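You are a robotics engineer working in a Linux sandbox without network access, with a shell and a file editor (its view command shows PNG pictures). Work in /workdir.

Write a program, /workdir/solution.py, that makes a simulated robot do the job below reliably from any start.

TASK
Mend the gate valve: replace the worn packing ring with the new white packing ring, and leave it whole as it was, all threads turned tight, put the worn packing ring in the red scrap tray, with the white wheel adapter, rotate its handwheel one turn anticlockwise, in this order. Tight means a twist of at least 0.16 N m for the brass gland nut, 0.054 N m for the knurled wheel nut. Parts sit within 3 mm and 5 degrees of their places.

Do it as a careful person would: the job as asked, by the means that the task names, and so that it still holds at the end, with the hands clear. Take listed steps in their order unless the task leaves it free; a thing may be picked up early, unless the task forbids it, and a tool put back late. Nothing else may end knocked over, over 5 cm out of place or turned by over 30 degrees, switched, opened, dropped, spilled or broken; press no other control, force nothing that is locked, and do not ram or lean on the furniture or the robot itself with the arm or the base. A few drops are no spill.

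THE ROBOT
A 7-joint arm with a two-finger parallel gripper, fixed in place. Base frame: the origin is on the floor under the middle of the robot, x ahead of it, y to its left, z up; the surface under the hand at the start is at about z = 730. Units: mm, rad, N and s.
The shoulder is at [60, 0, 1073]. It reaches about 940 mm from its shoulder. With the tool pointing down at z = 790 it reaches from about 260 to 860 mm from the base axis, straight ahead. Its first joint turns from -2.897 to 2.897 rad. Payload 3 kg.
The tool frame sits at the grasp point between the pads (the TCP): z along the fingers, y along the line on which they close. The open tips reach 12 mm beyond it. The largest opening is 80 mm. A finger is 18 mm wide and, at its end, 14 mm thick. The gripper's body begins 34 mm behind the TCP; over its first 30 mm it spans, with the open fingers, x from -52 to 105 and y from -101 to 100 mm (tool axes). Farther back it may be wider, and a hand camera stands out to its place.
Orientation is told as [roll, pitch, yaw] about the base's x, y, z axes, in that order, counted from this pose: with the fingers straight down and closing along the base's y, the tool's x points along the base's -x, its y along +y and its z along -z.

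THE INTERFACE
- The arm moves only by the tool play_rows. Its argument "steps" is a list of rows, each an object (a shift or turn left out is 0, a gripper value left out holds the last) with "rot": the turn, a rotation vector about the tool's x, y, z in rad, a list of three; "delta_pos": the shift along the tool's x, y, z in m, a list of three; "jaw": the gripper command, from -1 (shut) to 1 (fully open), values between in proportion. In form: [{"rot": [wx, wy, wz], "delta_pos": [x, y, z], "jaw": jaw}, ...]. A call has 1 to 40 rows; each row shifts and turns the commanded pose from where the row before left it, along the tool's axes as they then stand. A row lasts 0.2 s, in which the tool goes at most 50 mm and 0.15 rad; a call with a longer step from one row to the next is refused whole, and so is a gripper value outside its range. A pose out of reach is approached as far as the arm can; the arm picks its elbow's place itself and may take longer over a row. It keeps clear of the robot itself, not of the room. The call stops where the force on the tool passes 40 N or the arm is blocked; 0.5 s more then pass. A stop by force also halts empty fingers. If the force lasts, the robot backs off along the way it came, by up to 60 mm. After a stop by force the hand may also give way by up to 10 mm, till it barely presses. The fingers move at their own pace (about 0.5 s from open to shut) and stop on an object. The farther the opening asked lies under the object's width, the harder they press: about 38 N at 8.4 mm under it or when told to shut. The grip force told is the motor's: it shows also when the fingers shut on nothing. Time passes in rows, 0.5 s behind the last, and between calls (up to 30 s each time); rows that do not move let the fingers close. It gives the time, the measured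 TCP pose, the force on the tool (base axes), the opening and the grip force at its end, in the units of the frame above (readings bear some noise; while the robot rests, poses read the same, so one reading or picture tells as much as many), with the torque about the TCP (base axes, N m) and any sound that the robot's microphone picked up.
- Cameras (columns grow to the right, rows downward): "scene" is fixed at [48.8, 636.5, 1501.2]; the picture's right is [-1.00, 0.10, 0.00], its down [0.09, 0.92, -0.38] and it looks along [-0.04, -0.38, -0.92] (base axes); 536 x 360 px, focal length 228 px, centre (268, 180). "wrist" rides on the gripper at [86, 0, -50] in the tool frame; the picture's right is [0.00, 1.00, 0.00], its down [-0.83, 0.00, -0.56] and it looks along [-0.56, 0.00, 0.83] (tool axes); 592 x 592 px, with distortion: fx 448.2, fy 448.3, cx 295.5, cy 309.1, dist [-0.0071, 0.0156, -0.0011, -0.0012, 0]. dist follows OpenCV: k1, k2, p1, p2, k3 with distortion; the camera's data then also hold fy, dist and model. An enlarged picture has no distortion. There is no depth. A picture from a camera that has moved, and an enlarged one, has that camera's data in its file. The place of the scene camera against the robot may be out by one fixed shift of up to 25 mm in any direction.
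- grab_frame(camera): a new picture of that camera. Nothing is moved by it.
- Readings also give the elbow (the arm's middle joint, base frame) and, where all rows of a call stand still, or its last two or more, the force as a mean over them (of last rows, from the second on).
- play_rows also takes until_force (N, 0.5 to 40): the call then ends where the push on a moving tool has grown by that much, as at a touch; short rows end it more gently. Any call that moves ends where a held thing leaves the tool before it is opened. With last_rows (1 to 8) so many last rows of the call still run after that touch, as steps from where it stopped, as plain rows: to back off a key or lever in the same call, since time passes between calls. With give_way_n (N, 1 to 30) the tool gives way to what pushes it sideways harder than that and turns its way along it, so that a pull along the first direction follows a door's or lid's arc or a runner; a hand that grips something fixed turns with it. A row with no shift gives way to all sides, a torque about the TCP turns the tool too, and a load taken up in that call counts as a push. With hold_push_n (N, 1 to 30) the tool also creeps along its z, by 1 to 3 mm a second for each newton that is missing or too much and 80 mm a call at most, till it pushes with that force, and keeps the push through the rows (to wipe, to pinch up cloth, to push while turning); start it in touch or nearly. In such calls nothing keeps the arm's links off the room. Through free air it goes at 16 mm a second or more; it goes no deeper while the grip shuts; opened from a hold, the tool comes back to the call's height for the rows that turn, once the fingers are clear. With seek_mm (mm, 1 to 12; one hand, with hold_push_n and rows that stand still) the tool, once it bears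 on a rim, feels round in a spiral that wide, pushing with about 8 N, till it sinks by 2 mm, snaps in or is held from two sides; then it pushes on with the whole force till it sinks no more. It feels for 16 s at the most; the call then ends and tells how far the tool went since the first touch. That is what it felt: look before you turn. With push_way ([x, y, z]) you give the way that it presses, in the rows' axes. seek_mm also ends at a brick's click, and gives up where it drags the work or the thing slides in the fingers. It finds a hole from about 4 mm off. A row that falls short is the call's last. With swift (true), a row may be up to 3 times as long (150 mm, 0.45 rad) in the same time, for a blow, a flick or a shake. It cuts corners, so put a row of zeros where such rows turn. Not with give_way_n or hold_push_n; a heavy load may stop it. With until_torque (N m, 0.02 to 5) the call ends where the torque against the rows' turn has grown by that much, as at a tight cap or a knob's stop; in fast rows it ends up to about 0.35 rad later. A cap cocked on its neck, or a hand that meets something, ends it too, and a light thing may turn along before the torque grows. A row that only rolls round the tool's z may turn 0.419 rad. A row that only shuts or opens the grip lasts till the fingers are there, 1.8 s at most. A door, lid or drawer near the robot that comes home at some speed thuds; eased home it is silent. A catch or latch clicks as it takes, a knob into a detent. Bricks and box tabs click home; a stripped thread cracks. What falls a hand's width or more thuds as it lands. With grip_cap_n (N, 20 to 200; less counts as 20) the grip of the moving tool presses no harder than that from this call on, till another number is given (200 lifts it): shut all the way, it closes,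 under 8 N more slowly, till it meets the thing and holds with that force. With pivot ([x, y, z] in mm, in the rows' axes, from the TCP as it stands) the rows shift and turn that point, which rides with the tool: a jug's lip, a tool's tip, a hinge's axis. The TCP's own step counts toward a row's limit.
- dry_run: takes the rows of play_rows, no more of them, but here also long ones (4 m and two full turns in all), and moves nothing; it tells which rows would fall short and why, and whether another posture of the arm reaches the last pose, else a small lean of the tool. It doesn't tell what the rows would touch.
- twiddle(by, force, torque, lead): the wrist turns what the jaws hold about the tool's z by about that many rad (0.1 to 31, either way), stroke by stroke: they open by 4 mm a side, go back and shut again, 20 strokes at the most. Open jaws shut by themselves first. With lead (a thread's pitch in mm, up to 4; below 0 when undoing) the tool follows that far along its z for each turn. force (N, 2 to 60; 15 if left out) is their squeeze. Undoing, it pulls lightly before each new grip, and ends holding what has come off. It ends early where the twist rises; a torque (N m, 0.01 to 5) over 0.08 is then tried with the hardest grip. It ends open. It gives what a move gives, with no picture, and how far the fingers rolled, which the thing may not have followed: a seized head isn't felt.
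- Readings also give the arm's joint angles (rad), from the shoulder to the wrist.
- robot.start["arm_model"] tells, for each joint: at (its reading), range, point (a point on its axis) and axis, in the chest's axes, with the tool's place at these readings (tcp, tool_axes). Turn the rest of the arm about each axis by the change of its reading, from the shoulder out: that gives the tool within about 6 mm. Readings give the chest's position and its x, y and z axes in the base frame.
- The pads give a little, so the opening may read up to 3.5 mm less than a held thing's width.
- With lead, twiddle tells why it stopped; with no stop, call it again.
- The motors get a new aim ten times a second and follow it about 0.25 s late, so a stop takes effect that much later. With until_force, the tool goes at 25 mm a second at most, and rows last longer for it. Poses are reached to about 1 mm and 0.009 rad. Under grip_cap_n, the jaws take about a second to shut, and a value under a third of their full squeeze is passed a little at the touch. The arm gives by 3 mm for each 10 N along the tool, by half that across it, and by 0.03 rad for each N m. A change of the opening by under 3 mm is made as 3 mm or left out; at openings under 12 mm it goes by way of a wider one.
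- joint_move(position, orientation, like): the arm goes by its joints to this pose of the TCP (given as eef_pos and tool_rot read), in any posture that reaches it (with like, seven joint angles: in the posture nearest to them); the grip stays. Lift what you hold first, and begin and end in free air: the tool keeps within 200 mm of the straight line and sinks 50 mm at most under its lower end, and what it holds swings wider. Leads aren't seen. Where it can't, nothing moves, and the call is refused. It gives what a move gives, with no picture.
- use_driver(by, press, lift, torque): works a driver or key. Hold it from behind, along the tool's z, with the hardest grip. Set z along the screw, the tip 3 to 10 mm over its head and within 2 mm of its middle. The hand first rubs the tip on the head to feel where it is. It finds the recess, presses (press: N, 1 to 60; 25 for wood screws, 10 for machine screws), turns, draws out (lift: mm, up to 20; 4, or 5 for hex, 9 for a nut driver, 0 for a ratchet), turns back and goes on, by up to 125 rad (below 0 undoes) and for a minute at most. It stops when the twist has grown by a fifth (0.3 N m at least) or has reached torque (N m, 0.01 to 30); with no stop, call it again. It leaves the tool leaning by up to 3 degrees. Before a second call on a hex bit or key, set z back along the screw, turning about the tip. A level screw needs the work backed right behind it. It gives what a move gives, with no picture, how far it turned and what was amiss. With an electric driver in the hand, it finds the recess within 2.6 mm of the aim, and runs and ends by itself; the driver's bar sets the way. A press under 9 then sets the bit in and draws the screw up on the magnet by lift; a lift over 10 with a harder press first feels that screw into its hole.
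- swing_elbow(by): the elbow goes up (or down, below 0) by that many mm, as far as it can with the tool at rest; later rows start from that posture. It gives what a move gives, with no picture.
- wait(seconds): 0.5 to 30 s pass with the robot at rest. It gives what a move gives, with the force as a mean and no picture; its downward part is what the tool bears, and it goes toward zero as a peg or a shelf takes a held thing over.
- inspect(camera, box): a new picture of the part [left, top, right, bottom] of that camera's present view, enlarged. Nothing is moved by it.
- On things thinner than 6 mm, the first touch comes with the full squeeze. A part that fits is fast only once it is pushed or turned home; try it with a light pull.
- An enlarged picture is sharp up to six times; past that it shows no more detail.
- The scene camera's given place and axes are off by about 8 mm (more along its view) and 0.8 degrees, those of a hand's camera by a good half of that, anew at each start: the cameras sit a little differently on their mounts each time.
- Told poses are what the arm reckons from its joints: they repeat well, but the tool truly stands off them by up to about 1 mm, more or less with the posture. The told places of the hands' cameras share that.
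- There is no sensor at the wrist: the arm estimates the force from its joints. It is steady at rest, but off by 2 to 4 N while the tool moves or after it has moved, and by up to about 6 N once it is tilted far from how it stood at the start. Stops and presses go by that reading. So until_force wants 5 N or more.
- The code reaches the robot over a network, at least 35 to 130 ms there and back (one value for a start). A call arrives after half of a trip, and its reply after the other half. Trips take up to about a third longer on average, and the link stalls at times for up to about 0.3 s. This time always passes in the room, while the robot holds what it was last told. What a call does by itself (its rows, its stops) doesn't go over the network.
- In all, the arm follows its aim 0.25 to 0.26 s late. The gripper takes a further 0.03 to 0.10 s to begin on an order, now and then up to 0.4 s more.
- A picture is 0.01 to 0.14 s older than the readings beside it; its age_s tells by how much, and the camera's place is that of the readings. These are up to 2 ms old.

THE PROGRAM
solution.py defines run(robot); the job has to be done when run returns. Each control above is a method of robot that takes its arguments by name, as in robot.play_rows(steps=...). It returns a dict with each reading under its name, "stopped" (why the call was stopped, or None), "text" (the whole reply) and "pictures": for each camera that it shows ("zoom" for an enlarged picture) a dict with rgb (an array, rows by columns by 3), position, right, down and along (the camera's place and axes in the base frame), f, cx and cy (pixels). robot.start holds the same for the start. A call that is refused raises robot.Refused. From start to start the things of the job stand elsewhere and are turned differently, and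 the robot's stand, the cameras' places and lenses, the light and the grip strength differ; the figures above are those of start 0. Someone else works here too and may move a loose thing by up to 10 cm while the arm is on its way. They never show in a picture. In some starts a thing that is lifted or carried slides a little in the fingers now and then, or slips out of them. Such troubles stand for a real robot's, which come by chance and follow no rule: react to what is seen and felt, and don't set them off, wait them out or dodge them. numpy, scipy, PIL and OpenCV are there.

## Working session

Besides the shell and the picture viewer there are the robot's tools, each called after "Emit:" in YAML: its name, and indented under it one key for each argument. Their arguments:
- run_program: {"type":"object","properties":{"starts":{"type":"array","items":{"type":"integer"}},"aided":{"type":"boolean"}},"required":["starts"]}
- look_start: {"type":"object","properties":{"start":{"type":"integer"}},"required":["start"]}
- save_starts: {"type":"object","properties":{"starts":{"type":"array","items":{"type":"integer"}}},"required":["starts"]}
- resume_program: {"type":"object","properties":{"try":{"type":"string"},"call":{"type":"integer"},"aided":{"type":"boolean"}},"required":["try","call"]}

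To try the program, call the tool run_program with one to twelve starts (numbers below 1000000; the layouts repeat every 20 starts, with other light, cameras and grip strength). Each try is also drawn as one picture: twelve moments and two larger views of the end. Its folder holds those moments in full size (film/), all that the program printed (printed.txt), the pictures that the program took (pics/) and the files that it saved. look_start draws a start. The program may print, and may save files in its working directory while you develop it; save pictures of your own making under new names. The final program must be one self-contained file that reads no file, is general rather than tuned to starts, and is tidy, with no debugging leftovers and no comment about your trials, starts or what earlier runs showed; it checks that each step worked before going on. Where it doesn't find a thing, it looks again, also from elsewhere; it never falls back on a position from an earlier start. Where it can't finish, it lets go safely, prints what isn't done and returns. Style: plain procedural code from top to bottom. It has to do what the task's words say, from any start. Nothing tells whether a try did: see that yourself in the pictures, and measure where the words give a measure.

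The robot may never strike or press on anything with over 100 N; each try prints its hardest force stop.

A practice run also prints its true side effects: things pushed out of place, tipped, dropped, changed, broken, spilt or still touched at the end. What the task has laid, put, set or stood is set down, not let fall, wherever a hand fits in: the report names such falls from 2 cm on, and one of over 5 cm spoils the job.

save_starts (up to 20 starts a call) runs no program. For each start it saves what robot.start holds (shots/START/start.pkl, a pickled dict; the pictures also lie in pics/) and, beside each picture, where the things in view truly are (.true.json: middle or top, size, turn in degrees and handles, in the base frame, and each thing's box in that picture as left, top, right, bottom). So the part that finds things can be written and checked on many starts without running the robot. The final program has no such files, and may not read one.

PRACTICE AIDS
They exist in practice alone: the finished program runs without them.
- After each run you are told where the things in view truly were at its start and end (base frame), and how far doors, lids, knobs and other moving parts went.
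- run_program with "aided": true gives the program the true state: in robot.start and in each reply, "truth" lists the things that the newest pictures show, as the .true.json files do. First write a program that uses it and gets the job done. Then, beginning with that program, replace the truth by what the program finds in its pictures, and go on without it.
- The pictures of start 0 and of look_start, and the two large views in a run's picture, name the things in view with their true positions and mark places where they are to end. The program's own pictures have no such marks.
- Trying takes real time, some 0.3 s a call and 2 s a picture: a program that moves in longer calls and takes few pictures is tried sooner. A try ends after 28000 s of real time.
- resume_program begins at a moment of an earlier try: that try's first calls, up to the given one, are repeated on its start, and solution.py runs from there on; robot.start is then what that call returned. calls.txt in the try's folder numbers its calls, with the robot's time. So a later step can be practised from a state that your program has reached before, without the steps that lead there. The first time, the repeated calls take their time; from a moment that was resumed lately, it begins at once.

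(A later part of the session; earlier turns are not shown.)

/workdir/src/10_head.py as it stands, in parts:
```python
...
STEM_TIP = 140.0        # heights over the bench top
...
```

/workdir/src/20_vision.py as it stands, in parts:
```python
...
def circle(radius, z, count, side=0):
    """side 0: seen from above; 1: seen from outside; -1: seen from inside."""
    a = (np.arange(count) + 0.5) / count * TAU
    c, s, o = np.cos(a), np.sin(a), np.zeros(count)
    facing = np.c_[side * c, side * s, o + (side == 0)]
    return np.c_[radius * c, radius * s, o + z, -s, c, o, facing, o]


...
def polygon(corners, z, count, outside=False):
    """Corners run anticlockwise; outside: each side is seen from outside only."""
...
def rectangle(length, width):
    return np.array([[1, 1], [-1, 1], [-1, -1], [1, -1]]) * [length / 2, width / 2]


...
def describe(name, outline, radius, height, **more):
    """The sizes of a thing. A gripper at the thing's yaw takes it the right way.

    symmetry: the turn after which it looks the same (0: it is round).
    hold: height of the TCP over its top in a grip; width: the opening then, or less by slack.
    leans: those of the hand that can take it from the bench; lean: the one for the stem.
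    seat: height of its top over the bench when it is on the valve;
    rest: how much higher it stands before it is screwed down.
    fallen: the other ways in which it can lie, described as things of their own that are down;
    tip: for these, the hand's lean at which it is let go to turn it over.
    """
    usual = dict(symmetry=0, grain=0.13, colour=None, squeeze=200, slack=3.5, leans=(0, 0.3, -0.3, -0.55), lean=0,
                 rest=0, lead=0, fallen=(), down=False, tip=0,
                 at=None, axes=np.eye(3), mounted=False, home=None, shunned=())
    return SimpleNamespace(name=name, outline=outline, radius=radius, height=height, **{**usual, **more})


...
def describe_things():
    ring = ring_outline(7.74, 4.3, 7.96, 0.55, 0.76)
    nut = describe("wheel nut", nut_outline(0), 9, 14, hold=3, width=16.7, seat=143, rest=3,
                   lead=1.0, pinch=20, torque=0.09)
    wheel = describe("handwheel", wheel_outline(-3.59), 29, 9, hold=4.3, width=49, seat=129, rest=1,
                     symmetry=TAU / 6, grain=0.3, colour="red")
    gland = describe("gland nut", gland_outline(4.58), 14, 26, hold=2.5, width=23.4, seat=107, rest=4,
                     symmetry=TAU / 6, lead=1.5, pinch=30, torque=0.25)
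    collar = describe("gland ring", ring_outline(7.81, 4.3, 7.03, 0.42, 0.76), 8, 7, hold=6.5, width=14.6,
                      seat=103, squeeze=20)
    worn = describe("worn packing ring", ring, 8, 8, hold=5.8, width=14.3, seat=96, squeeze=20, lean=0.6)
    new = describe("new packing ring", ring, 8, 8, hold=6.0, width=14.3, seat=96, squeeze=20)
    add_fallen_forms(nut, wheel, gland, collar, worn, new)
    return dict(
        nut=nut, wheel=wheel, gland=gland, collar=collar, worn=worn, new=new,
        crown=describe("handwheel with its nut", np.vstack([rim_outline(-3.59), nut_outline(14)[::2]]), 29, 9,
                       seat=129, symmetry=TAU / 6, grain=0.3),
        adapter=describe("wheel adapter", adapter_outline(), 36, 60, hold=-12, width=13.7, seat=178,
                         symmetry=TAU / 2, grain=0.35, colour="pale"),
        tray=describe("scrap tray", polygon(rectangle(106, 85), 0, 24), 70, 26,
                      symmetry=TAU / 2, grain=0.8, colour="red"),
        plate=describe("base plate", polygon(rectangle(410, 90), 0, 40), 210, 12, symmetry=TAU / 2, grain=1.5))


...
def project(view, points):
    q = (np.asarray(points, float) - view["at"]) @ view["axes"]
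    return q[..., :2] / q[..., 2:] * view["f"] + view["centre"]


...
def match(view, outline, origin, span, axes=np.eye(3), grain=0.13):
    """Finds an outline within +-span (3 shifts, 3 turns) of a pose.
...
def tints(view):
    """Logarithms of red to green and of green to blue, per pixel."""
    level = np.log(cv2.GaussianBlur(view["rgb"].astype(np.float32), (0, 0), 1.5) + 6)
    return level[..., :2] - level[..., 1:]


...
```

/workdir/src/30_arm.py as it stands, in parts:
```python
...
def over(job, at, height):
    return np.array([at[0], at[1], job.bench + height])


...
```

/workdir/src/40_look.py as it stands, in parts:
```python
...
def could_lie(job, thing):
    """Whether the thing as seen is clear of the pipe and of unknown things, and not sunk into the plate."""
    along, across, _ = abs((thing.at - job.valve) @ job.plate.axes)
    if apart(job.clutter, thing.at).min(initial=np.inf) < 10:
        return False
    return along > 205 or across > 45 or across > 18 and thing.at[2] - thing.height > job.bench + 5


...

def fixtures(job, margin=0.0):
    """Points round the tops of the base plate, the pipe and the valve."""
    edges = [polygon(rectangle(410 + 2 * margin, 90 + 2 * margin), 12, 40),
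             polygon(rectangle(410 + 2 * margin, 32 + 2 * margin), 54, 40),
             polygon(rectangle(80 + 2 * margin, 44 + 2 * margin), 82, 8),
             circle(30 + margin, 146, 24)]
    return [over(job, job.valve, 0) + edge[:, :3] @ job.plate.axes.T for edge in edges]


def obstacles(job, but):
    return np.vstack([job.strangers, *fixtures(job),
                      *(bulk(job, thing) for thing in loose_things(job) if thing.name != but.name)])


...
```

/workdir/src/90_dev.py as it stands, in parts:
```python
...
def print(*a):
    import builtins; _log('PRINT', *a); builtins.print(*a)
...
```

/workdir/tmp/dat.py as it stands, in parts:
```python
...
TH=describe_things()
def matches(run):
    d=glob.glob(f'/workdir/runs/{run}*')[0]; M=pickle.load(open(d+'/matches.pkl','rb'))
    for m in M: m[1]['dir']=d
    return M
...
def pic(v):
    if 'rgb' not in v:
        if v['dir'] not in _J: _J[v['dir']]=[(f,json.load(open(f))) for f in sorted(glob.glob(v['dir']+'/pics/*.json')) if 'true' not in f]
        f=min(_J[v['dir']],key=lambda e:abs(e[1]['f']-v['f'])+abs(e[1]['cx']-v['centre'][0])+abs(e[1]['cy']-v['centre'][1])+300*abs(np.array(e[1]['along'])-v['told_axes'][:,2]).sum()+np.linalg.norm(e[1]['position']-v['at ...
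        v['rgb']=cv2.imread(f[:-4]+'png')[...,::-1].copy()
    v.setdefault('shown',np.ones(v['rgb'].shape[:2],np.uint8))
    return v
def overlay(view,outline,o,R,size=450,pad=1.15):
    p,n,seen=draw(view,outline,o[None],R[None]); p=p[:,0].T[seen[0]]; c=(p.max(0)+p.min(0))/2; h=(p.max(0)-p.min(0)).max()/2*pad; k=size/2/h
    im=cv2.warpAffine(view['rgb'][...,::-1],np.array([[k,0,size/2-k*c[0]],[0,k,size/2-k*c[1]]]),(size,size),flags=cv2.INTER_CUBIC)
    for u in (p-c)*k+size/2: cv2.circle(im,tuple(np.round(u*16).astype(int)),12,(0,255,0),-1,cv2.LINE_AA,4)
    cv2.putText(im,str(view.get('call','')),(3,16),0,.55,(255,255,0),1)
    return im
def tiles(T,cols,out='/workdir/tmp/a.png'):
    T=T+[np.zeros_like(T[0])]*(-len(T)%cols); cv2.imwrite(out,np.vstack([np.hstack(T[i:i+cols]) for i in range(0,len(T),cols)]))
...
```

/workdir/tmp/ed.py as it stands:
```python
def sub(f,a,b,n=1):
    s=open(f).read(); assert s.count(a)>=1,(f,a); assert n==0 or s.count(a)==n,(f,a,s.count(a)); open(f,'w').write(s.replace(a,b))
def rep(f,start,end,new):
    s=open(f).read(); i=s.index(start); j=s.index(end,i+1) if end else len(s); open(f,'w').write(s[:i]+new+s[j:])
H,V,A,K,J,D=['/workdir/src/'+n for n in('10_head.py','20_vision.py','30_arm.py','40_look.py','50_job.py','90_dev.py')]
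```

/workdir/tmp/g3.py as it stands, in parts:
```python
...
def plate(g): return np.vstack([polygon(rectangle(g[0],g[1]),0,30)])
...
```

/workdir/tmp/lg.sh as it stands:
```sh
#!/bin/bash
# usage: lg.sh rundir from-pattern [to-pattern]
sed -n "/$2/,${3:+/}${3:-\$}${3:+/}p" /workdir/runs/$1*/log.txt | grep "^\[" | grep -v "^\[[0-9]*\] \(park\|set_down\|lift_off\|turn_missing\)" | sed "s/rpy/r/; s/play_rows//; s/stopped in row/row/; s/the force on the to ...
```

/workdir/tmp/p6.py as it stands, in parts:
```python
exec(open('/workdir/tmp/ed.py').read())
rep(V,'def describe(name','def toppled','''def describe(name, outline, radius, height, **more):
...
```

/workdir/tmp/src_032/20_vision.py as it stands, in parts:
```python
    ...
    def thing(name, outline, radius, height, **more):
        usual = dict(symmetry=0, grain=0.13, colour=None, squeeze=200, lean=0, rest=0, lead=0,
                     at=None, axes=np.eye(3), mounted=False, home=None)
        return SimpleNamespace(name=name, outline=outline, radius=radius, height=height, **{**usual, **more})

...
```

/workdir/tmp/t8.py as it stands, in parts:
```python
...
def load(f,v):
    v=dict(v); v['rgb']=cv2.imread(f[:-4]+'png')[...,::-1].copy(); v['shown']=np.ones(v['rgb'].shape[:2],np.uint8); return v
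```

```bash
cd /workdir; ls; ls shots | head -30; python3 - <<'E'
import json,glob
f=sorted(glob.glob('shots/0/pics/*.true.json')+glob.glob('shots/0/*.true.json'))
print(f)
for x in f[:1]:
    d=json.load(open(x))
    for t in (d if isinstance(d,list) else d.get('things',d)): print(t)
E
cat tmp/dat.py; cat tmp/t8.py | head -60
```

```text
pics
runs
shots
solution.py
src
start0
tmp
0
1
10
11
12
13
14
15
16
17
18
19
2
3
4
5
6
7
8
9
['shots/0/pics/000_scene.true.json', 'shots/0/pics/000_wrist.true.json']
{'name': 'brass gland nut', 'centre': [364.0, 407.0, 824.0], 'size': [24.0, 28.0, 26.0], 'yaw': -45.0, 'tilt': 0, 'foot_top_z': [811.0, 837.0]}
{'name': 'red practice handwheel', 'centre': [364.0, 407.0, 855.0], 'size': [58.0, 52.0, 10.0], 'yaw': -45.0, 'tilt': 0, 'foot_top_z': [850.0, 861.0], 'box': [154, 189, 173, 207]}
{'name': 'knurled wheel nut', 'centre': [364.0, 407.0, 866.0], 'size': [18.0, 17.0, 14.0], 'yaw': -45.0, 'tilt': 0, 'foot_top_z': [859.0, 873.0], 'box': [158, 193, 166, 200]}
{'name': 'red scrap tray', 'top': [324.0, 624.0, 734.0], 'size': [104.0, 84.0], 'yaw': 4.0}
{'name': 'white wheel adapter', 'centre': [579.0, 438.0, 760.0], 'size': [72.0, 72.0, 60.0], 'yaw': 123.0, 'tilt': 0, 'foot_top_z': [730.0, 790.0], 'box': [100, 210, 127, 233]}
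{'name': 'brass valve stem', 'centre': [364.0, 407.0, 839.0], 'moves': 'turns', 'axis': [0.0, 0.0, 1.0], 'pivot': [364.0, 407.0, 850.0], 'now': -0.0, 'shut_open': [0.0, 1440.0]}
{'name': 'red scrap tray', 'centre': [324.0, 624.0, 743.0], 'size': [110.0, 90.0, 26.0], 'yaw': 4.0, 'tilt': 0, 'foot_top_z': [730.0, 756.0], 'box': [166, 256, 205, 292]}
import sys,glob,pickle,json,time
exec(''.join(open(f).read() for f in sorted(glob.glob('/workdir/src/[1-8]*.py'))))
np.set_printoptions(precision=2,suppress=True,linewidth=200)
TH=describe_things()
def matches(run):
    d=glob.glob(f'/workdir/runs/{run}*')[0]; M=pickle.load(open(d+'/matches.pkl','rb'))
    for m in M: m[1]['dir']=d
    return M
_J={}
def pic(v):
    if 'rgb' not in v:
        if v['dir'] not in _J: _J[v['dir']]=[(f,json.load(open(f))) for f in sorted(glob.glob(v['dir']+'/pics/*.json')) if 'true' not in f]
        f=min(_J[v['dir']],key=lambda e:abs(e[1]['f']-v['f'])+abs(e[1]['cx']-v['centre'][0])+abs(e[1]['cy']-v['centre'][1])+300*abs(np.array(e[1]['along'])-v['told_axes'][:,2]).sum()+np.linalg.norm(e[1]['position']-v['at'])*.2+.002*abs(int(e[0].split('/')[-1].split('_')[0])-1.05*v['call']))[0]
        v['rgb']=cv2.imread(f[:-4]+'png')[...,::-1].copy()
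    v.setdefault('shown',np.ones(v['rgb'].shape[:2],np.uint8))
    return v
def overlay(view,outline,o,R,size=450,pad=1.15):
    p,n,seen=draw(view,outline,o[None],R[None]); p=p[:,0].T[seen[0]]; c=(p.max(0)+p.min(0))/2; h=(p.max(0)-p.min(0)).max()/2*pad; k=size/2/h
    im=cv2.warpAffine(view['rgb'][...,::-1],np.array([[k,0,size/2-k*c[0]],[0,k,size/2-k*c[1]]]),(size,size),flags=cv2.INTER_CUBIC)
    for u in (p-c)*k+size/2: cv2.circle(im,tuple(np.round(u*16).astype(int)),12,(0,255,0),-1,cv2.LINE_AA,4)
    cv2.putText(im,str(view.get('call','')),(3,16),0,.55,(255,255,0),1)
    return im
def tiles(T,cols,out='/workdir/tmp/a.png'):
    T=T+[np.zeros_like(T[0])]*(-len(T)%cols); cv2.imwrite(out,np.vstack([np.hstack(T[i:i+cols]) for i in range(0,len(T),cols)]))
def fit(make,g0,obs,grain=.13,reaches=(.25,.2,.17),fixed=()):
    """obs: (view, origin, axes, sigma6) -- pose priors in mm / rad"""
    g=np.array(g0,float); P=[match(v,make(g),o,[2,2,2,*(np.array(sg[3:])>0)*.08],R,grain)[:2] for v,o,R,sg in obs]
    for reach in reaches:
        E=[edge_points(o[0],make(g),*p,max(1.5,reach*o[0]['f']/np.linalg.norm(o[0]['at']-p[0]))) for o,p in zip(obs,P)]
        def poses(x): return [placed(*p,x[6*i:6*i+6]*np.r_[1,1,1,(np.array(o[3][3:])>0)*.1]) for i,(p,o) in enumerate(zip(P,obs))]
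        w=np.ones(len(g))*.3; w[list(fixed)]=1000
        def res(x): 
            m=make(g+x[:len(g)]); ps=poses(x[len(g):]); return np.concatenate([misses(o[0],m[e[1]],*p,e[0]) for o,p,e in zip(obs,ps,E)]+[(p[0]-o[1])/o[3][:3]*2 for o,p in zip(obs,ps)]+[x[:len(g)]*w,x[len(g):]*.05])
        x=least_squares(res,np.zeros(len(g)+6*len(obs)),loss='soft_l1',f_scale=.8).x; P=poses(x[len(g):]); g=g+x[:len(g)]
    print('shape',np.round(g,3).tolist())
    for o in obs:
        r=match(o[0],make(g),o[1],[2,2,3,*(np.array(o[3][3:])>0)*.08],o[2],grain); print('   ',o[0]['call'],r[0]-o[1],'%.2f'%r[2])
    return g
def stem(v,at):
    g=circle(4.2,0,24)[:,:3]; hide(v,np.vstack([at+g,np.r_[at[:2],871]+.7*g])); return v
exec(open('/workdir/tmp/dat.py').read())
def views(s,key,tilt_,n,minscale=0):
    L=[]
    for m in matches(s):
        v=m[1]; t=[x for x in v['truth'] if key in x['name'] and 'centre' in x and x['tilt']==tilt_]
        if t and not v['held']:
            c=np.array(t[0]['centre'],float); p=project(v,c)
            if (p>70).all() and (p<520).all() and v['f']/np.linalg.norm(c-v['at'])>minscale: L.append((v['f']/np.linalg.norm(c-v['at']),v['call'],v,c,t[0]))
    L.sort(key=lambda e:-e[0]); return L[:n]
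def wide_views(run):
    M=matches(run); d=M[0][1]['dir']; out=[]
    for f in sorted(glob.glob(d+'/pics/*zoom.json')):
        j=json.load(open(f))
        if j['f']>1150 or j['position'][2]<1030: continue
        k=int(f.split('/')[-1].split('_')[0])
        c=[m[1] for m in M if abs(np.array(j['along'])-m[1]['told_axes'][:,2]).sum()<.003 and np.linalg.norm(j['position']-m[1]['at'])<9]
        if not c: continue
        b=min(c,key=lambda v:abs(k-1.05*v['call']))
        out.append((f,dict(b,f=j['f'],centre=np.array([j['cx'],j['cy']]))))
    return out
def load(f,v):
    v=dict(v); v['rgb']=cv2.imread(f[:-4]+'png')[...,::-1].copy(); v['shown']=np.ones(v['rgb'].shape[:2],np.uint8); return v
```

```bash
cd /workdir; grep -h "match plate" runs/032_*/log.txt | cut -c1-200; sed -n '/^def overlook/,/^def could_lie/p' src/40_look.py; cat tmp/e7.py tmp/patch_tries.py; ls runs | tail -20
```

```text
[29] match plate  score 0.54 [445.29  79.83 742.6 ] d [0. 0. 0.] rpy [  0.    0.  -90.8] span [0. 0. 0.] 0.3s
[34] match plate  score 0.60 [363.84 336.11 741.84] d [0. 0. 0.] rpy [  0.    0.  -44.5] span [0. 0. 0.] 0.4s
[29] match plate  score 0.53 [257.94 442.33 742.49] d [0. 0. 0.] rpy [  0.    0.  -45.9] span [0. 0. 0.] 0.6s
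[29] match plate  score 0.47 [291.95 547.43 742.26] d [0. 0. 0.] rpy [  0.    0.  -44.9] span [0. 0. 0.] 0.3s
[34] match plate  score 0.63 [434.06 406.48 741.66] d [0. 0. 0.] rpy [  0.    0.  -45.7] span [0. 0. 0.] 0.3s
[31] match plate  score 0.58 [363.9  406.66 741.86] d [0. 0. 0.] rpy [  0.    0.  -44.7] span [0. 0. 0.] 0.2s
[34] match plate  score 0.59 [329.15 512.49 742.3 ] d [0. 0. 0.] rpy [  0.    0.  -45.2] span [0. 0. 0.] 0.3s
[34] match plate  score 0.58 [329.18 371.07 742.99] d [0. 0. 0.] rpy [  0.    0.  -45.6] span [0. 0. 0.] 0.3s
[35] match plate  score 0.63 [222.06 477.21 741.62] d [0. 0. 0.] rpy [  0.    0.  -44.9] span [0. 0. 0.] 0.3s
[34] match plate  score 0.61 [364.54 406.51 742.69] d [0. 0. 0.] rpy [  0.    0.  -45.7] span [0. 0. 0.] 0.3s
[29] match plate  score 0.56 [364.39 548.23 742.38] d [0. 0. 0.] rpy [  0.    0.  -45.4] span [0. 0. 0.] 1.2s
[29] match plate  score 0.64 [363.9  406.11 741.85] d [0. 0. 0.] rpy [  0.    0.  -44.8] span [0. 0. 0.] 0.7s
def overlook(job, points=None):
    """A view without the open fingers."""
    view = look(job, points)
    for side in (1, -1):
        hide(view, job.at + box((-14, 35 * side, PALM - 30), (14, 80 * side, 15)) @ job.axes.T)
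    return view


def could_lie(job, thing):

_tip = tip_over; _N = [0]; _S = {}
def tip_over(job, form):
    _N[0] += 1; return _tip(job, form)
_look2 = look
def look(job, points=None):
    v = _look2(job, points)
    for x in _TR:
        if _S.get('key') and _S['key'] in x['name'] and 'centre' in x:
            c = ((np.array(x['centre']) - job.valve) @ job.plate.axes); s = (int(c[0]), int(c[1]), int(x['centre'][2] - 730), x.get('tilt'))
            _S.setdefault('first', s); _S['last'] = s
    return v
def regain(job, part):
    if part.mounted and sight_on_stem(job, part): lift_off(job, part)
    else:
        search(job, part); fetch(job, part)
    park(job)
def extra(job):
    get_bearings(job)
    seed = int(job.robot.start['pictures']['wrist']['rgb'].sum()); rng = np.random.default_rng(seed)
    for part in (job.nut, job.wheel, job.gland, job.collar, job.worn, job.new):
        k = [n for n, v in vars(job).items() if v is part][0]; _S.clear()
        try:
            pick_up(job, part)
            across = rng.choice([-1, 1]) * rng.uniform(8, 50)
            hover(job, job.valve + job.plate.axes @ [0, across, 0], bearing(job, job.valve))
            open_to(job, part.width + 20); note(job, job.robot.wait(seconds=2))
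            part.at, part.axes, part.mounted = over(job, part.at, part.height), spin(heading(part.axes)), False
        except (Mishap, job.robot.Refused) as e:
            print('SETUP', str(e)[:70]); recover(job); across = 0
        _N[0] = 0; t = job.reading['time']; _S['key'] = _KEY[k]
        _log('STEP right', part.name)
        ok = _carry(job, 'right', regain, part)
        print(k, int(across), _S.get('first'), '->', _S.get('last'), 'ok' if ok else 'FAILED', 'tips', _N[0], '%.0f s' % (job.reading['time'] - t))
        if not ok: part.at = over(job, job.valve + 2000, 0)
def _carry(job, name, step, *things):
    for _ in range(4):
        try:
            step(job, *things); return True
        except (Mishap, job.robot.Refused) as mishap:
            print(f"  {str(mishap)[:64]}."); recover(job)
            if 'nowhere' in str(mishap): break
    return False
033_start1
033_start14
033_start17
033_start18
033_start2
033_start9
034_start1
034_start14
034_start17
034_start18
034_start2
034_start9
035_start18
036_start18
037_start1
037_start2
037_start3
037_start4
037_start5
037_start6
```

```bash
cd /workdir; cat > tmp/t20.py <<'E'
exec(open('/workdir/tmp/dat.py').read())
run='037_start2'
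M=matches(run); pm=[m for m in M if m[0]=='plate'][0]
pat,pax,_=pm[5]; bench=pat[2]-12
base=np.r_[pat[:2],bench]
d=pm[1]['dir']
T=[]
fs=sorted(glob.glob(d+'/pics/*wrist.json'))
fs=[f for f in fs if 'true' not in f]
print(len(fs))
mv=pm[1]
# mount correction
Rm=mv['told_axes'].T@mv['axes']
j0=json.load(open(fs[2]))
views=[]
for f in fs[1:14]:
    j=json.load(open(f)); told=Rotation.from_matrix(np.c_[j['right'],j['down'],j['along']]).as_matrix()
    views.append((f,j,told))
ref=min(views,key=lambda e:np.linalg.norm(np.array(e[1]['position'])-mv['at']))
off=(mv['at']-np.array(ref[1]['position']))@ref[2]
print(off)
for f,j,told in views[1:5]:
    v=dict(at=np.array(j['position'])+told@off,axes=told@Rm,f=j['f'],centre=np.array([j['cx'],j['cy']]))
    im=cv2.resize(cv2.imread(f[:-4]+'png'),None,fx=1.5,fy=1.5,interpolation=cv2.INTER_CUBIC)
    for e,c in ((polygon(rectangle(410,90),12,40),(0,255,0)),(polygon(rectangle(400,90),18,40),(255,0,0)),(polygon(rectangle(400,90),0,40),(0,0,255))):
        p=project(v,base+e[:,:3]@pax.T)*1.5+.25
        for u in p:
            if abs(u).max()<3000: cv2.circle(im,tuple(np.round(u*16).astype(int)),14,c,-1,cv2.LINE_AA,4)
    T.append(im)
tiles(T,2)
E
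python3 tmp/t20.py
```

```text
10
[ 0.15 -4.8   5.76]
```

View /workdir/tmp/a.png

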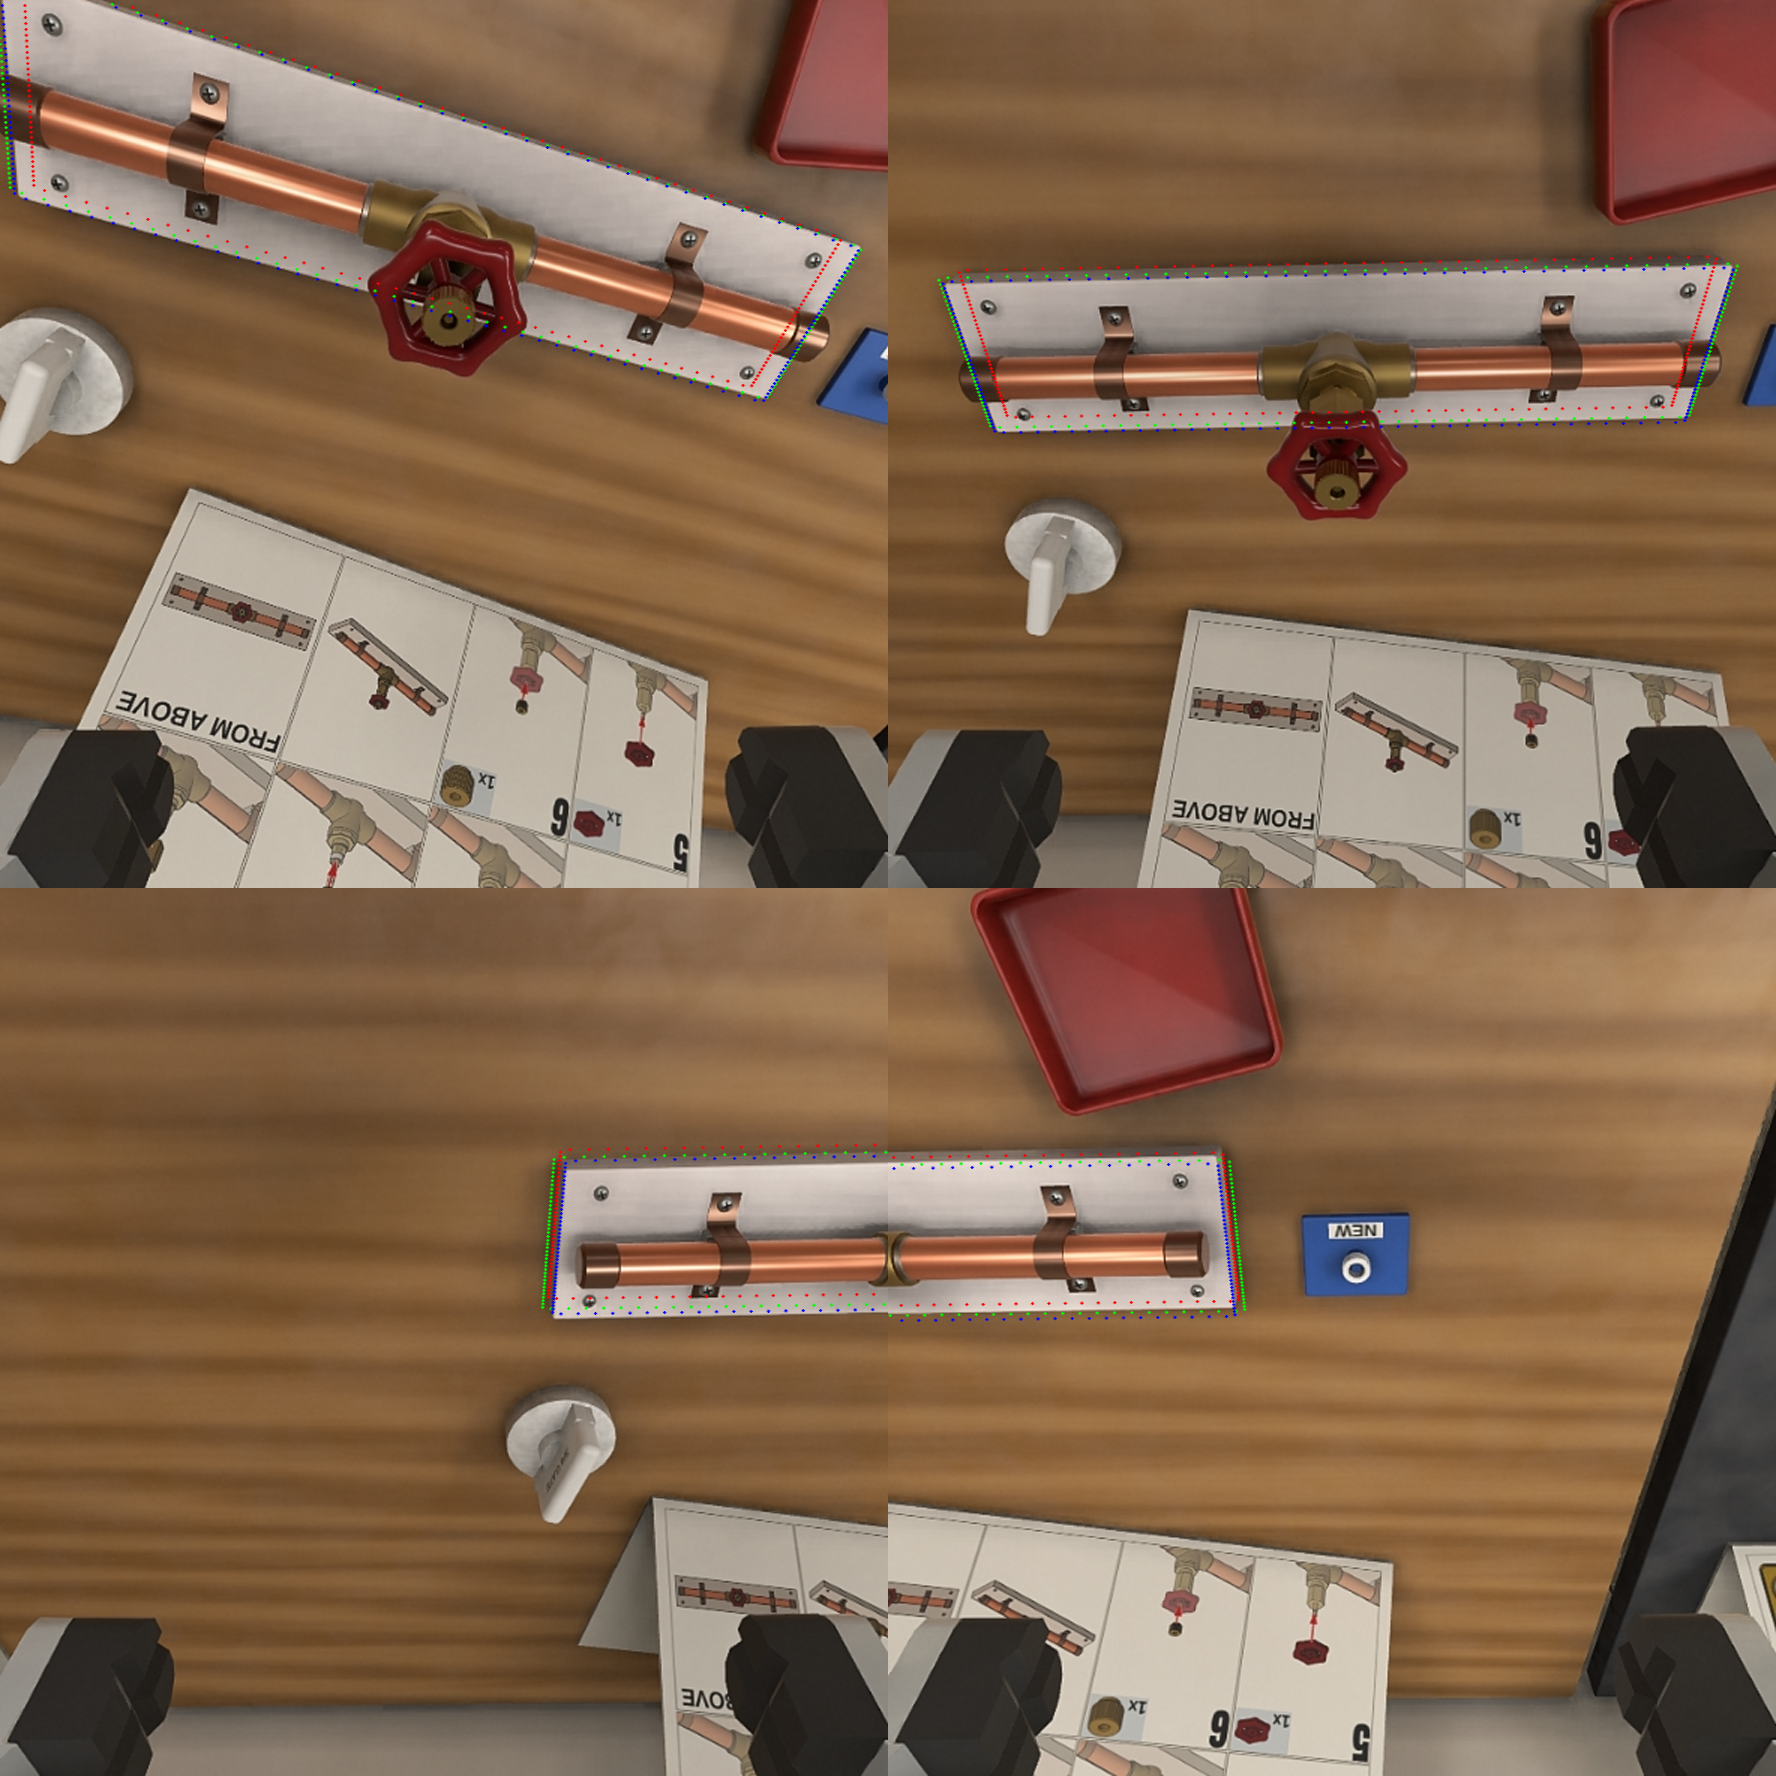

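```bash
cd /workdir; cat > tmp/x.py <<'E'
exec(open('tmp/ed.py').read())
sub(V,'polygon(rectangle(410, 90), 0, 40), 210, 12,','polygon(rectangle(400, 90), 0, 40), 205, 18,')
rep(K,'def fixtures(job','def obstacles(','''def fixtures(job, margin=0.0):
    """Points round the tops of the base plate, the pipe, the valve's body, its stem and the parts on that."""
    blocks = [(400, 90, job.plate.height, 40), (370, 28, 54, 40), (72, 36, 58, 8)]
    rods = [(19, 82), (9, 92), (4, STEM_TIP)]
    rods += [(part.radius, part.seat + 2) for part in (job.gland, job.wheel, job.nut) if part.mounted]
    edges = [polygon(rectangle(length + 2 * margin, width + 2 * margin), z, count) for length, width, z, count in blocks]
    edges += [circle(radius + margin, z, 16) for radius, z in rods]
    return [over(job, job.valve, 0) + edge[:, :3] @ job.plate.axes.T for edge in edges]


''')
sub(K,'return along > 205 or across > 45 or across > 18 and thing.at[2] - thing.height > job.bench + 5','return along > 200 or across > 45 or across > 16 and thing.at[2] - thing.height > job.bench + 10')
sub(V,'leans=(0, 0.3, -0.3, -0.55), lean=0,\n                 rest=0,','leans=(0, 0.3, -0.3, -0.55, 0.6),\n                 lean=0, rest=0,')
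E
python3 tmp/x.py; grep -n "fixtures(job" src/*.py; W=200 tmp/lg.sh 037_start5 "STEP right new" | head -70
```

```text
src/40_look.py:152:        for pipe in fixtures(job)[1:3]:
src/40_look.py:270:        for points in [*(bulk(job, thing, 10) for thing in loose_things(job)), *fixtures(job, 10)]:
src/40_look.py:299:def fixtures(job, margin=0.0):
src/40_look.py:310:    return np.vstack([job.strangers, *fixtures(job),
[1112] STEP right new packing ring
[1112] search new packing ring
[1116] match new score 0.37 [404.73 566.74 752.93] d [-4.75 -7.69 8.6 ] r [0. 0. 0.] 
[1117] match new score 0.38 [399.04 341.94 733.51] d [ 4.07 -0.8 -10.82] r [0. 0. 0.] 
[1118] match new score 0.33 [226.99 516.12 730.96] d [ -2.68 6.7 -13.37] r [0. 0. 0.] 
[1119] match new score 0.26 [318.49 596.95 761.01] d [ -1.78 -12.06 16.68] r [0. 0. 0.] 
[1120] match new/side score 0.63 [397.51 341.02 740.16] d [ 3.53 -0.7 -11.67] r [ 0. 0. 43.] 
[1121] match new/side score 0.55 [409.93 576.07 753.26] d [-0.7 -1.83 1.43] r [ 0. 0. 54.4] 
[1121] how_it_lies new packing ring new packing ring
[1121] grip [410.08 577.04 902.33] wrist -0.08 lean 0.00 roll 0.00 open 35 room 57.2
[1123] match new score 0.24 [412.84 581.1 736.76] d [-0.15 -0.01 -1.57] r [ 0. 0. 54.4] 
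[1124] match new/side score 0.59 [414.93 583.43 733.15] d [ 1.94 2.32 -12.67] r [ 0. 0. 45.6] 
[1124] LIES None
[1127] match new score 0.87 [353.81 468.54 758.18] d [ 4.06 -3.31 13.85] r [0. 0. 0.] (TRUE, [355.0, 468.0], [749.0, 757.0], -67.0, 0)
[1127] how_it_lies new packing ring new packing ring
[1127] grip [353.81 468.54 902.33] wrist 0.00 lean 0.00 roll 0.00 open 34 room 100.0
[1129] match new score 0.28 [355.35 468.21 756.75] d [ 1.54 -0.32 -1.42] r [0. 0. 0.] (TRUE, [355.0, 468.0], [749.0, 757.0], -67.0, 0)
[1130] match new/side score 0.63 [350.21 462.43 770.4 ] d [-3.6 -6.11 4.72] r [ 0. 0. -33.5] (TRUE, [355.0, 468.0], [749.0, 757.0], -67.0, 0)
[1130] LIES new/side
[1130] grip [354.38 459.67 770.32] wrist 1.56 lean -0.30 roll 0.00 open 35 room -41.8
[1130] tip_over new packing ring
[1130] fetch new packing ring
[1130] grip [350.21 462.43 770.32] wrist -0.26 lean 0.30 roll -0.00 open 40 room -28.8
[1133] match new/side score 0.29 [352.15 453.61 778.8 ] d [ 1.94 -8.82 8.4 ] r [ 0. 0. -33.5] (TRUE, [355.0, 468.0], [749.0, 757.0], -67.0, 0)
[1133] PRINT the new packing ring does not stay where it is seen.
[1133] joints [ 1.08 0.24 -0.07 2.24 0.03 0.66 0.24] [350.1 461.5 901.7] [0.002, -0.002, 0.747] 
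[1133] recover
[1134] search new packing ring
[1138] match new score 0.36 [403.85 566.74 753.95] d [-4.62 -7.2 9.62] r [0. 0. 0.] 
[1139] match new score 0.39 [399.42 342.31 733.7 ] d [ 4.1 -0.63 -10.63] r [0. 0. 0.] 
[1140] match new score 0.33 [227.68 515.93 731.8 ] d [ -2.35 6.31 -12.52] r [0. 0. 0.] 
[1141] match new score 0.38 [409.27 575.16 740.09] d [-7.49 -7.77 -4.24] r [0. 0. 0.] 
[1142] match new/side score 0.55 [410.61 577.03 751.56] d [-2.39 -2.1 -0.26] r [ 0. 0. 54.2] 
[1142] how_it_lies new packing ring new packing ring
[1142] grip [410.13 576.97 902.33] wrist -0.08 lean 0.00 roll 0.00 open 35 room 57.4
[1144] match new score 0.29 [411.62 580.61 742.15] d [-1.43 -0.42 3.82] r [ 0. 0. 54.2] 
[1145] match new/side score 0.60 [415.7 586.03 731.34] d [ 2.65 5. -14.49] r [ 0. 0. 47.3] 
[1145] LIES None
[1148] match new score 0.85 [354.3 468.19 757.92] d [ 3.93 -3.4 13.59] r [0. 0. 0.] (TRUE, [355.0, 468.0], [749.0, 757.0], -67.0, 0)
[1148] how_it_lies new packing ring new packing ring
[1148] grip [354.3 468.19 902.33] wrist 0.00 lean 0.00 roll 0.00 open 34 room 100.0
[1150] match new score 0.29 [356.4 469.42 753.77] d [ 2.11 1.24 -4.15] r [0. 0. 0.] (TRUE, [355.0, 468.0], [749.0, 757.0], -67.0, 0)
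[1151] match new/side score 0.61 [350.49 462.37 770.76] d [-3.81 -5.82 5.34] r [ 0. 0. -33.6] (TRUE, [355.0, 468.0], [749.0, 757.0], -67.0, 0)
[1151] LIES new/side
[1151] grip [354.66 459.6 770.68] wrist 1.55 lean -0.30 roll 0.00 open 35 room -41.4
[1151] tip_over new packing ring
[1151] fetch new packing ring
[1151] grip [350.49 462.37 770.68] wrist -0.26 lean 0.30 roll -0.00 open 40 room -28.8
[1154] match new/side score 0.32 [351.24 453.12 780.34] d [ 0.75 -9.25 9.58] r [ 0. 0. -33.6] (TRUE, [355.0, 468.0], [749.0, 757.0], -67.0, 0)
[1154] PRINT the new packing ring does not stay where it is seen.
[1154] joints [ 1.02 0.24 -0.01 2.24 0. 0.66 0.26] [350.5 461. 900.9] [0.0, -0.002, 0.744] 
[1154] recover
[1155] search new packing ring
[1159] match new score 0.37 [403.61 565.64 754.09] d [-5.82 -8.93 9.76] r [0. 0. 0.] 
[1160] match new score 0.38 [399.51 342.15 732.22] d [ 4.59 -0.73 -12.11] r [0. 0. 0.] 
[1161] match new score 0.32 [226.58 518.39 726.51] d [ -3.04 8.83 -17.81] r [0. 0. 0.] 
[1162] match new score 0.36 [408.43 574.2 742.26] d [-4.46 -7.97 -2.07] r [0. 0. 0.] 
[1163] match new/side score 0.56 [409.75 576. 752.71] d [-2.56 -3.07 0.88] r [ 0. 0. 54.1] 
[1163] how_it_lies new packing ring new packing ring
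[1163] grip [409.75 576.76 902.33] wrist -0.08 lean 0.00 roll 0.00 open 35 room 57.9
[1165] match new score 0.28 [411.29 580.28 741.58] d [-1.4 -0.53 3.25] r [ 0. 0. 54.1] 
[1166] match new/side score 0.60 [416.34 586.99 731.46] d [ 3.65 6.18 -14.37] r [ 0. 0. 47.8] 
[1166] LIES new/side
[1166] grip [412.98 583.28 731.38] wrist -0.19 lean -0.30 roll 0.00 open 25 room -2.3
[1166] tip_over new packing ring
[1166] fetch new packing ring
[1166] grip [416.34 586.99 729.26] wrist 1.31 lean 0.00 roll 0.00 open 40 room 14.4
[1169] match new/side score 0.36 [423.2 589.32 739.04] d [6.86 2.33 7.58] r [ 0. 0. 47.8] 
[1169] PRINT the new packing ring does not stay where it is seen.
[1169] joints [ 0.8 0.62 0.26 1.65 -0.2 0.9 -1.19] [416.2 585.9 901.3] [-0.002, 0.002, 2.33] 
```

```bash
cd /workdir; cat > tmp/t21.py <<'E'
import glob,re
import numpy as np
rows=[]
for d in sorted(glob.glob('runs/03[347]_*')):
    L=open(d+'/log.txt').read().split('\n')
    for i,l in enumerate(L):
        if ' LIES ' in l:
            j=i-1; c=[]
            while 'how_it_lies' not in L[j]:
                m=re.match(r'\[\d+\] match (\S+)\s+score (\S+) \[\s*(\S+)\s+(\S+)\s+(\S+?)\s*\]',L[j])
                if m:
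                    t=re.findall(r"'TRUE', \[(\S+), (\S+)\], \[(\S+), (\S+)\], \S+, (\S+)\)",L[j])
                    c.append((float(m[2]),m[1],np.array([float(m[k]) for k in (3,4,5)]),t))
                j-=1
            if not c: continue
            c.sort(key=lambda e:-e[0]); b=c[0]
            t=[x for x in b[3] if np.hypot(float(x[0])-b[2][0],float(x[1])-b[2][1])<9]
            rows.append((b[1],'T tilt '+t[0][4] if t else 'false',b[0],round(b[2][2]-730), round(float(t[0][3])-730) if t else None))
import collections
G=collections.defaultdict(list)
for r in rows: G[r[0],r[1]].append(f"{r[2]:.2f}@{r[3]}"+(f"/{r[4]}" if r[4] is not None else ''))
for k in sorted(G): print(k,' '.join(G[k][:16]),len(G[k]))
E
python3 tmp/t21.py
```

```text
('collar', 'T tilt 0') 0.83@8/7 0.88@7/7 0.87@7/7 0.91@7/7 0.84@7/7 0.90@26/26 0.90@27/26 0.90@27/26 0.90@27/26 0.93@8/7 10
('collar', 'T tilt 180') 0.86@7/7 0.85@8/7 0.87@8/7 0.87@8/7 0.96@7/7 0.84@8/7 0.94@7/7 0.95@7/7 0.94@7/7 0.94@8/7 10
('collar', 'false') 0.20@-14 0.02@21 0.82@8 3
('collar/side', 'T tilt 0') 0.48@32/26 0.54@36/26 2
('collar/side', 'T tilt 90') 0.74@16/17 0.74@16/17 0.78@15/17 0.73@14/17 0.72@15/17 5
('collar/side', 'false') 0.12@56 0.36@30 0.05@13 0.12@36 0.35@42 0.19@37 0.26@40 0.15@29 0.35@27 0.02@14 0.21@37 0.10@3 0.23@25 0.18@30 0.29@36 0.15@24 68
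('gland', 'T tilt 0') 0.90@29/26 0.84@26/26 0.84@27/26 0.87@28/26 0.86@27/26 0.90@28/26 0.85@28/26 0.88@28/26 0.89@28/26 0.91@27/26 0.92@46/45 0.93@46/45 0.93@46/45 0.92@46/45 0.92@47/45 0.91@48/45 19
('gland/down', 'T tilt 180') 0.84@29/26 0.85@29/26 0.82@28/26 0.83@29/26 0.82@27/26 0.80@27/26 6
('gland/down', 'false') 0.85@29 1
('gland/side', 'T tilt 90') 0.73@26/30 0.74@27/24 0.76@26/30 0.75@26/24 0.74@26/30 0.71@26/24 0.73@26/30 0.71@24/30 0.72@25/30 0.75@24/30 0.87@24/30 0.74@26/30 0.76@25/30 0.75@25/30 0.74@26/24 0.71@25/24 25
('gland/side', 'false') 0.17@43 0.32@37 0.56@26 0.42@13 0.24@42 0.62@21 0.27@27 0.48@34 0.54@28 0.38@13 0.26@41 0.49@19 0.15@39 0.42@25 0.20@21 0.32@28 16
('new', 'T tilt 0') 0.53@37/53 0.54@38/53 0.84@42/42 0.50@29/42 0.85@42/42 0.81@42/42 0.50@28/42 0.82@42/42 0.84@13/12 0.84@13/12 0.84@12/12 0.85@12/12 0.82@13/12 0.86@13/12 0.85@13/12 0.85@13/12 28
('new', 'false') 0.05@14 0.93@8 0.93@8 0.93@8 0.92@8 0.90@9 0.19@3 7
('new/side', 'T tilt 0') 0.63@40/27 0.61@41/27 0.63@40/27 3
('new/side', 'false') 0.56@23 0.56@20 0.05@29 0.42@32 0.40@26 0.18@7 0.10@47 0.03@33 0.27@43 0.26@36 0.68@15 0.27@39 0.29@41 0.51@32 0.60@29 0.38@31 20
('nut', 'T tilt 0') 0.96@12/14 0.93@13/14 0.82@12/14 0.91@12/14 0.83@13/14 5
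('nut', 'false') 0.31@23 0.18@22 0.72@36 0.53@-7 0.77@6 0.69@37 0.33@50 7
('nut/down', 'T tilt 180') 0.48@11/14 0.51@11/14 0.48@10/14 0.48@16/14 0.49@18/14 0.51@11/14 0.52@11/14 0.79@14/14 0.77@14/14 0.75@14/14 0.81@14/14 11
('nut/down', 'false') 0.14@6 0.30@-13 0.31@-15 3
('nut/lean', 'false') 0.25@19 0.33@6 0.33@16 0.19@-17 0.39@27 0.38@-1 0.38@33 0.35@33 0.26@26 0.44@18 0.35@10 0.38@38 0.45@23 0.52@-1 0.33@38 15
('nut/side', 'T tilt 90') 0.62@20/20 0.64@18/20 0.63@18/20 0.62@14/21 0.63@13/21 0.64@18/20 0.62@21/17 0.62@21/17 0.71@18/20 0.60@18/21 0.59@17/21 0.61@17/21 0.60@17/21 0.57@17/21 0.71@18/20 0.70@18/20 18
('nut/side', 'false') 0.66@8 0.59@12 0.30@16 0.64@8 0.46@22 0.53@17 0.66@8 0.55@10 0.55@12 0.65@8 0.52@22 0.54@10 0.65@8 0.61@27 0.62@9 0.65@13 50
('wheel', 'T tilt 0') 0.91@5/11 0.90@5/11 0.92@5/11 0.88@5/11 0.91@6/11 0.88@8/11 0.90@7/10 0.89@8/11 8
('wheel', 'T tilt 157') 0.45@15/32 0.47@12/32 2
('wheel', 'T tilt 163') 0.63@15/29 1
('wheel', 'T tilt 180') 0.87@5/11 0.85@9/11 0.89@6/11 3
('wheel/down', 'T tilt 157') 0.46@11/32 0.46@13/32 2
('wheel/down', 'T tilt 180') 0.88@7/11 0.87@7/11 0.88@9/11 0.89@8/11 0.89@9/11 0.88@9/11 6
('worn', 'T tilt 0') 0.89@9/8 0.89@7/8 0.90@8/8 0.90@8/8 0.90@7/8 0.78@34/34 0.78@34/34 0.78@34/34 0.78@34/34 0.91@9/8 0.91@9/8 0.91@9/8 12
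('worn', 'T tilt 180') 0.85@8/8 0.82@9/8 0.93@9/8 0.93@8/8 0.92@8/8 0.93@8/8 0.87@10/8 7
('worn', 'false') 0.88@9 0.78@8 2
('worn/side', 'T tilt 90') 0.77@14/17 0.73@15/17 0.75@14/17 0.73@14/17 0.74@15/17 0.75@14/17 0.75@15/17 7
('worn/side', 'false') 0.21@18 0.12@34 0.02@17 0.60@2 0.56@5 0.56@6 0.03@34 0.26@19 0.34@35 9
```

```bash
cd /workdir; cat > tmp/t22.py <<'E'
exec(open('/workdir/tmp/dat.py').read())
import collections
G=collections.defaultdict(list); T=[]
runs=[d.split('/')[-1] for d in sorted(glob.glob('/workdir/runs/03[24]_*'))]
for run in runs:
    M=pickle.load(open(f'/workdir/runs/{run}/matches.pkl','rb')); cnt=collections.Counter()
    for n,v,o,sp,ax,r in M:
        k=n.split('/')[0]
        if k not in('new','worn','collar') or r[2]<.7 or v['held'] or r[0][2]>770 or np.linalg.norm(v['at']-r[0])<180 or cnt[n]>1: continue
        cnt[n]+=1
        v['dir']=f'/workdir/runs/{run}'; pic(v)
        th=TH[k] if '/' not in n else TH[k].fallen[0]
        mask=np.zeros(v['shown'].shape,np.uint8)
        cv2.fillConvexPoly(mask,cv2.convexHull(project(v,r[0]+th.outline[:,:3]@r[1].T).astype(np.int32)),1)
        t=np.median((tints(v)-v['white'])[mask>0],0); b=np.median(v['rgb'][mask>0].mean(1))
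        G[n].append((*t,b))
        if cnt[n]==1 and len(G[n])<12 and len(T)<24: T.append(overlay(v,th.outline[::9],r[0],r[1],150,1.6))
for k in sorted(G):
    a=np.array(G[k]); print(k,len(a),'min',a.min(0),'max',a.max(0),'sum',a[:,:2].sum(1).min().round(2),a[:,:2].sum(1).max().round(2))
tiles(T,8)
E
python3 tmp/t22.py
```

```text
collar 24 min [-0.08 -0.07 61.67] max [  0.23   0.62 183.33] sum -0.15 0.83
collar/side 6 min [ 0.26  0.63 62.  ] max [ 0.28  0.68 78.33] sum 0.9 0.96
new 30 min [ -0.13  -0.08 129.  ] max [ -0.03   0.01 225.67] sum -0.17 -0.02
worn 33 min [ 0.05  0.08 40.67] max [ 0.1   0.12 79.  ] sum 0.14 0.2
worn/side 12 min [ 0.06  0.1  44.33] max [ 0.07  0.12 77.  ] sum 0.15 0.19
```

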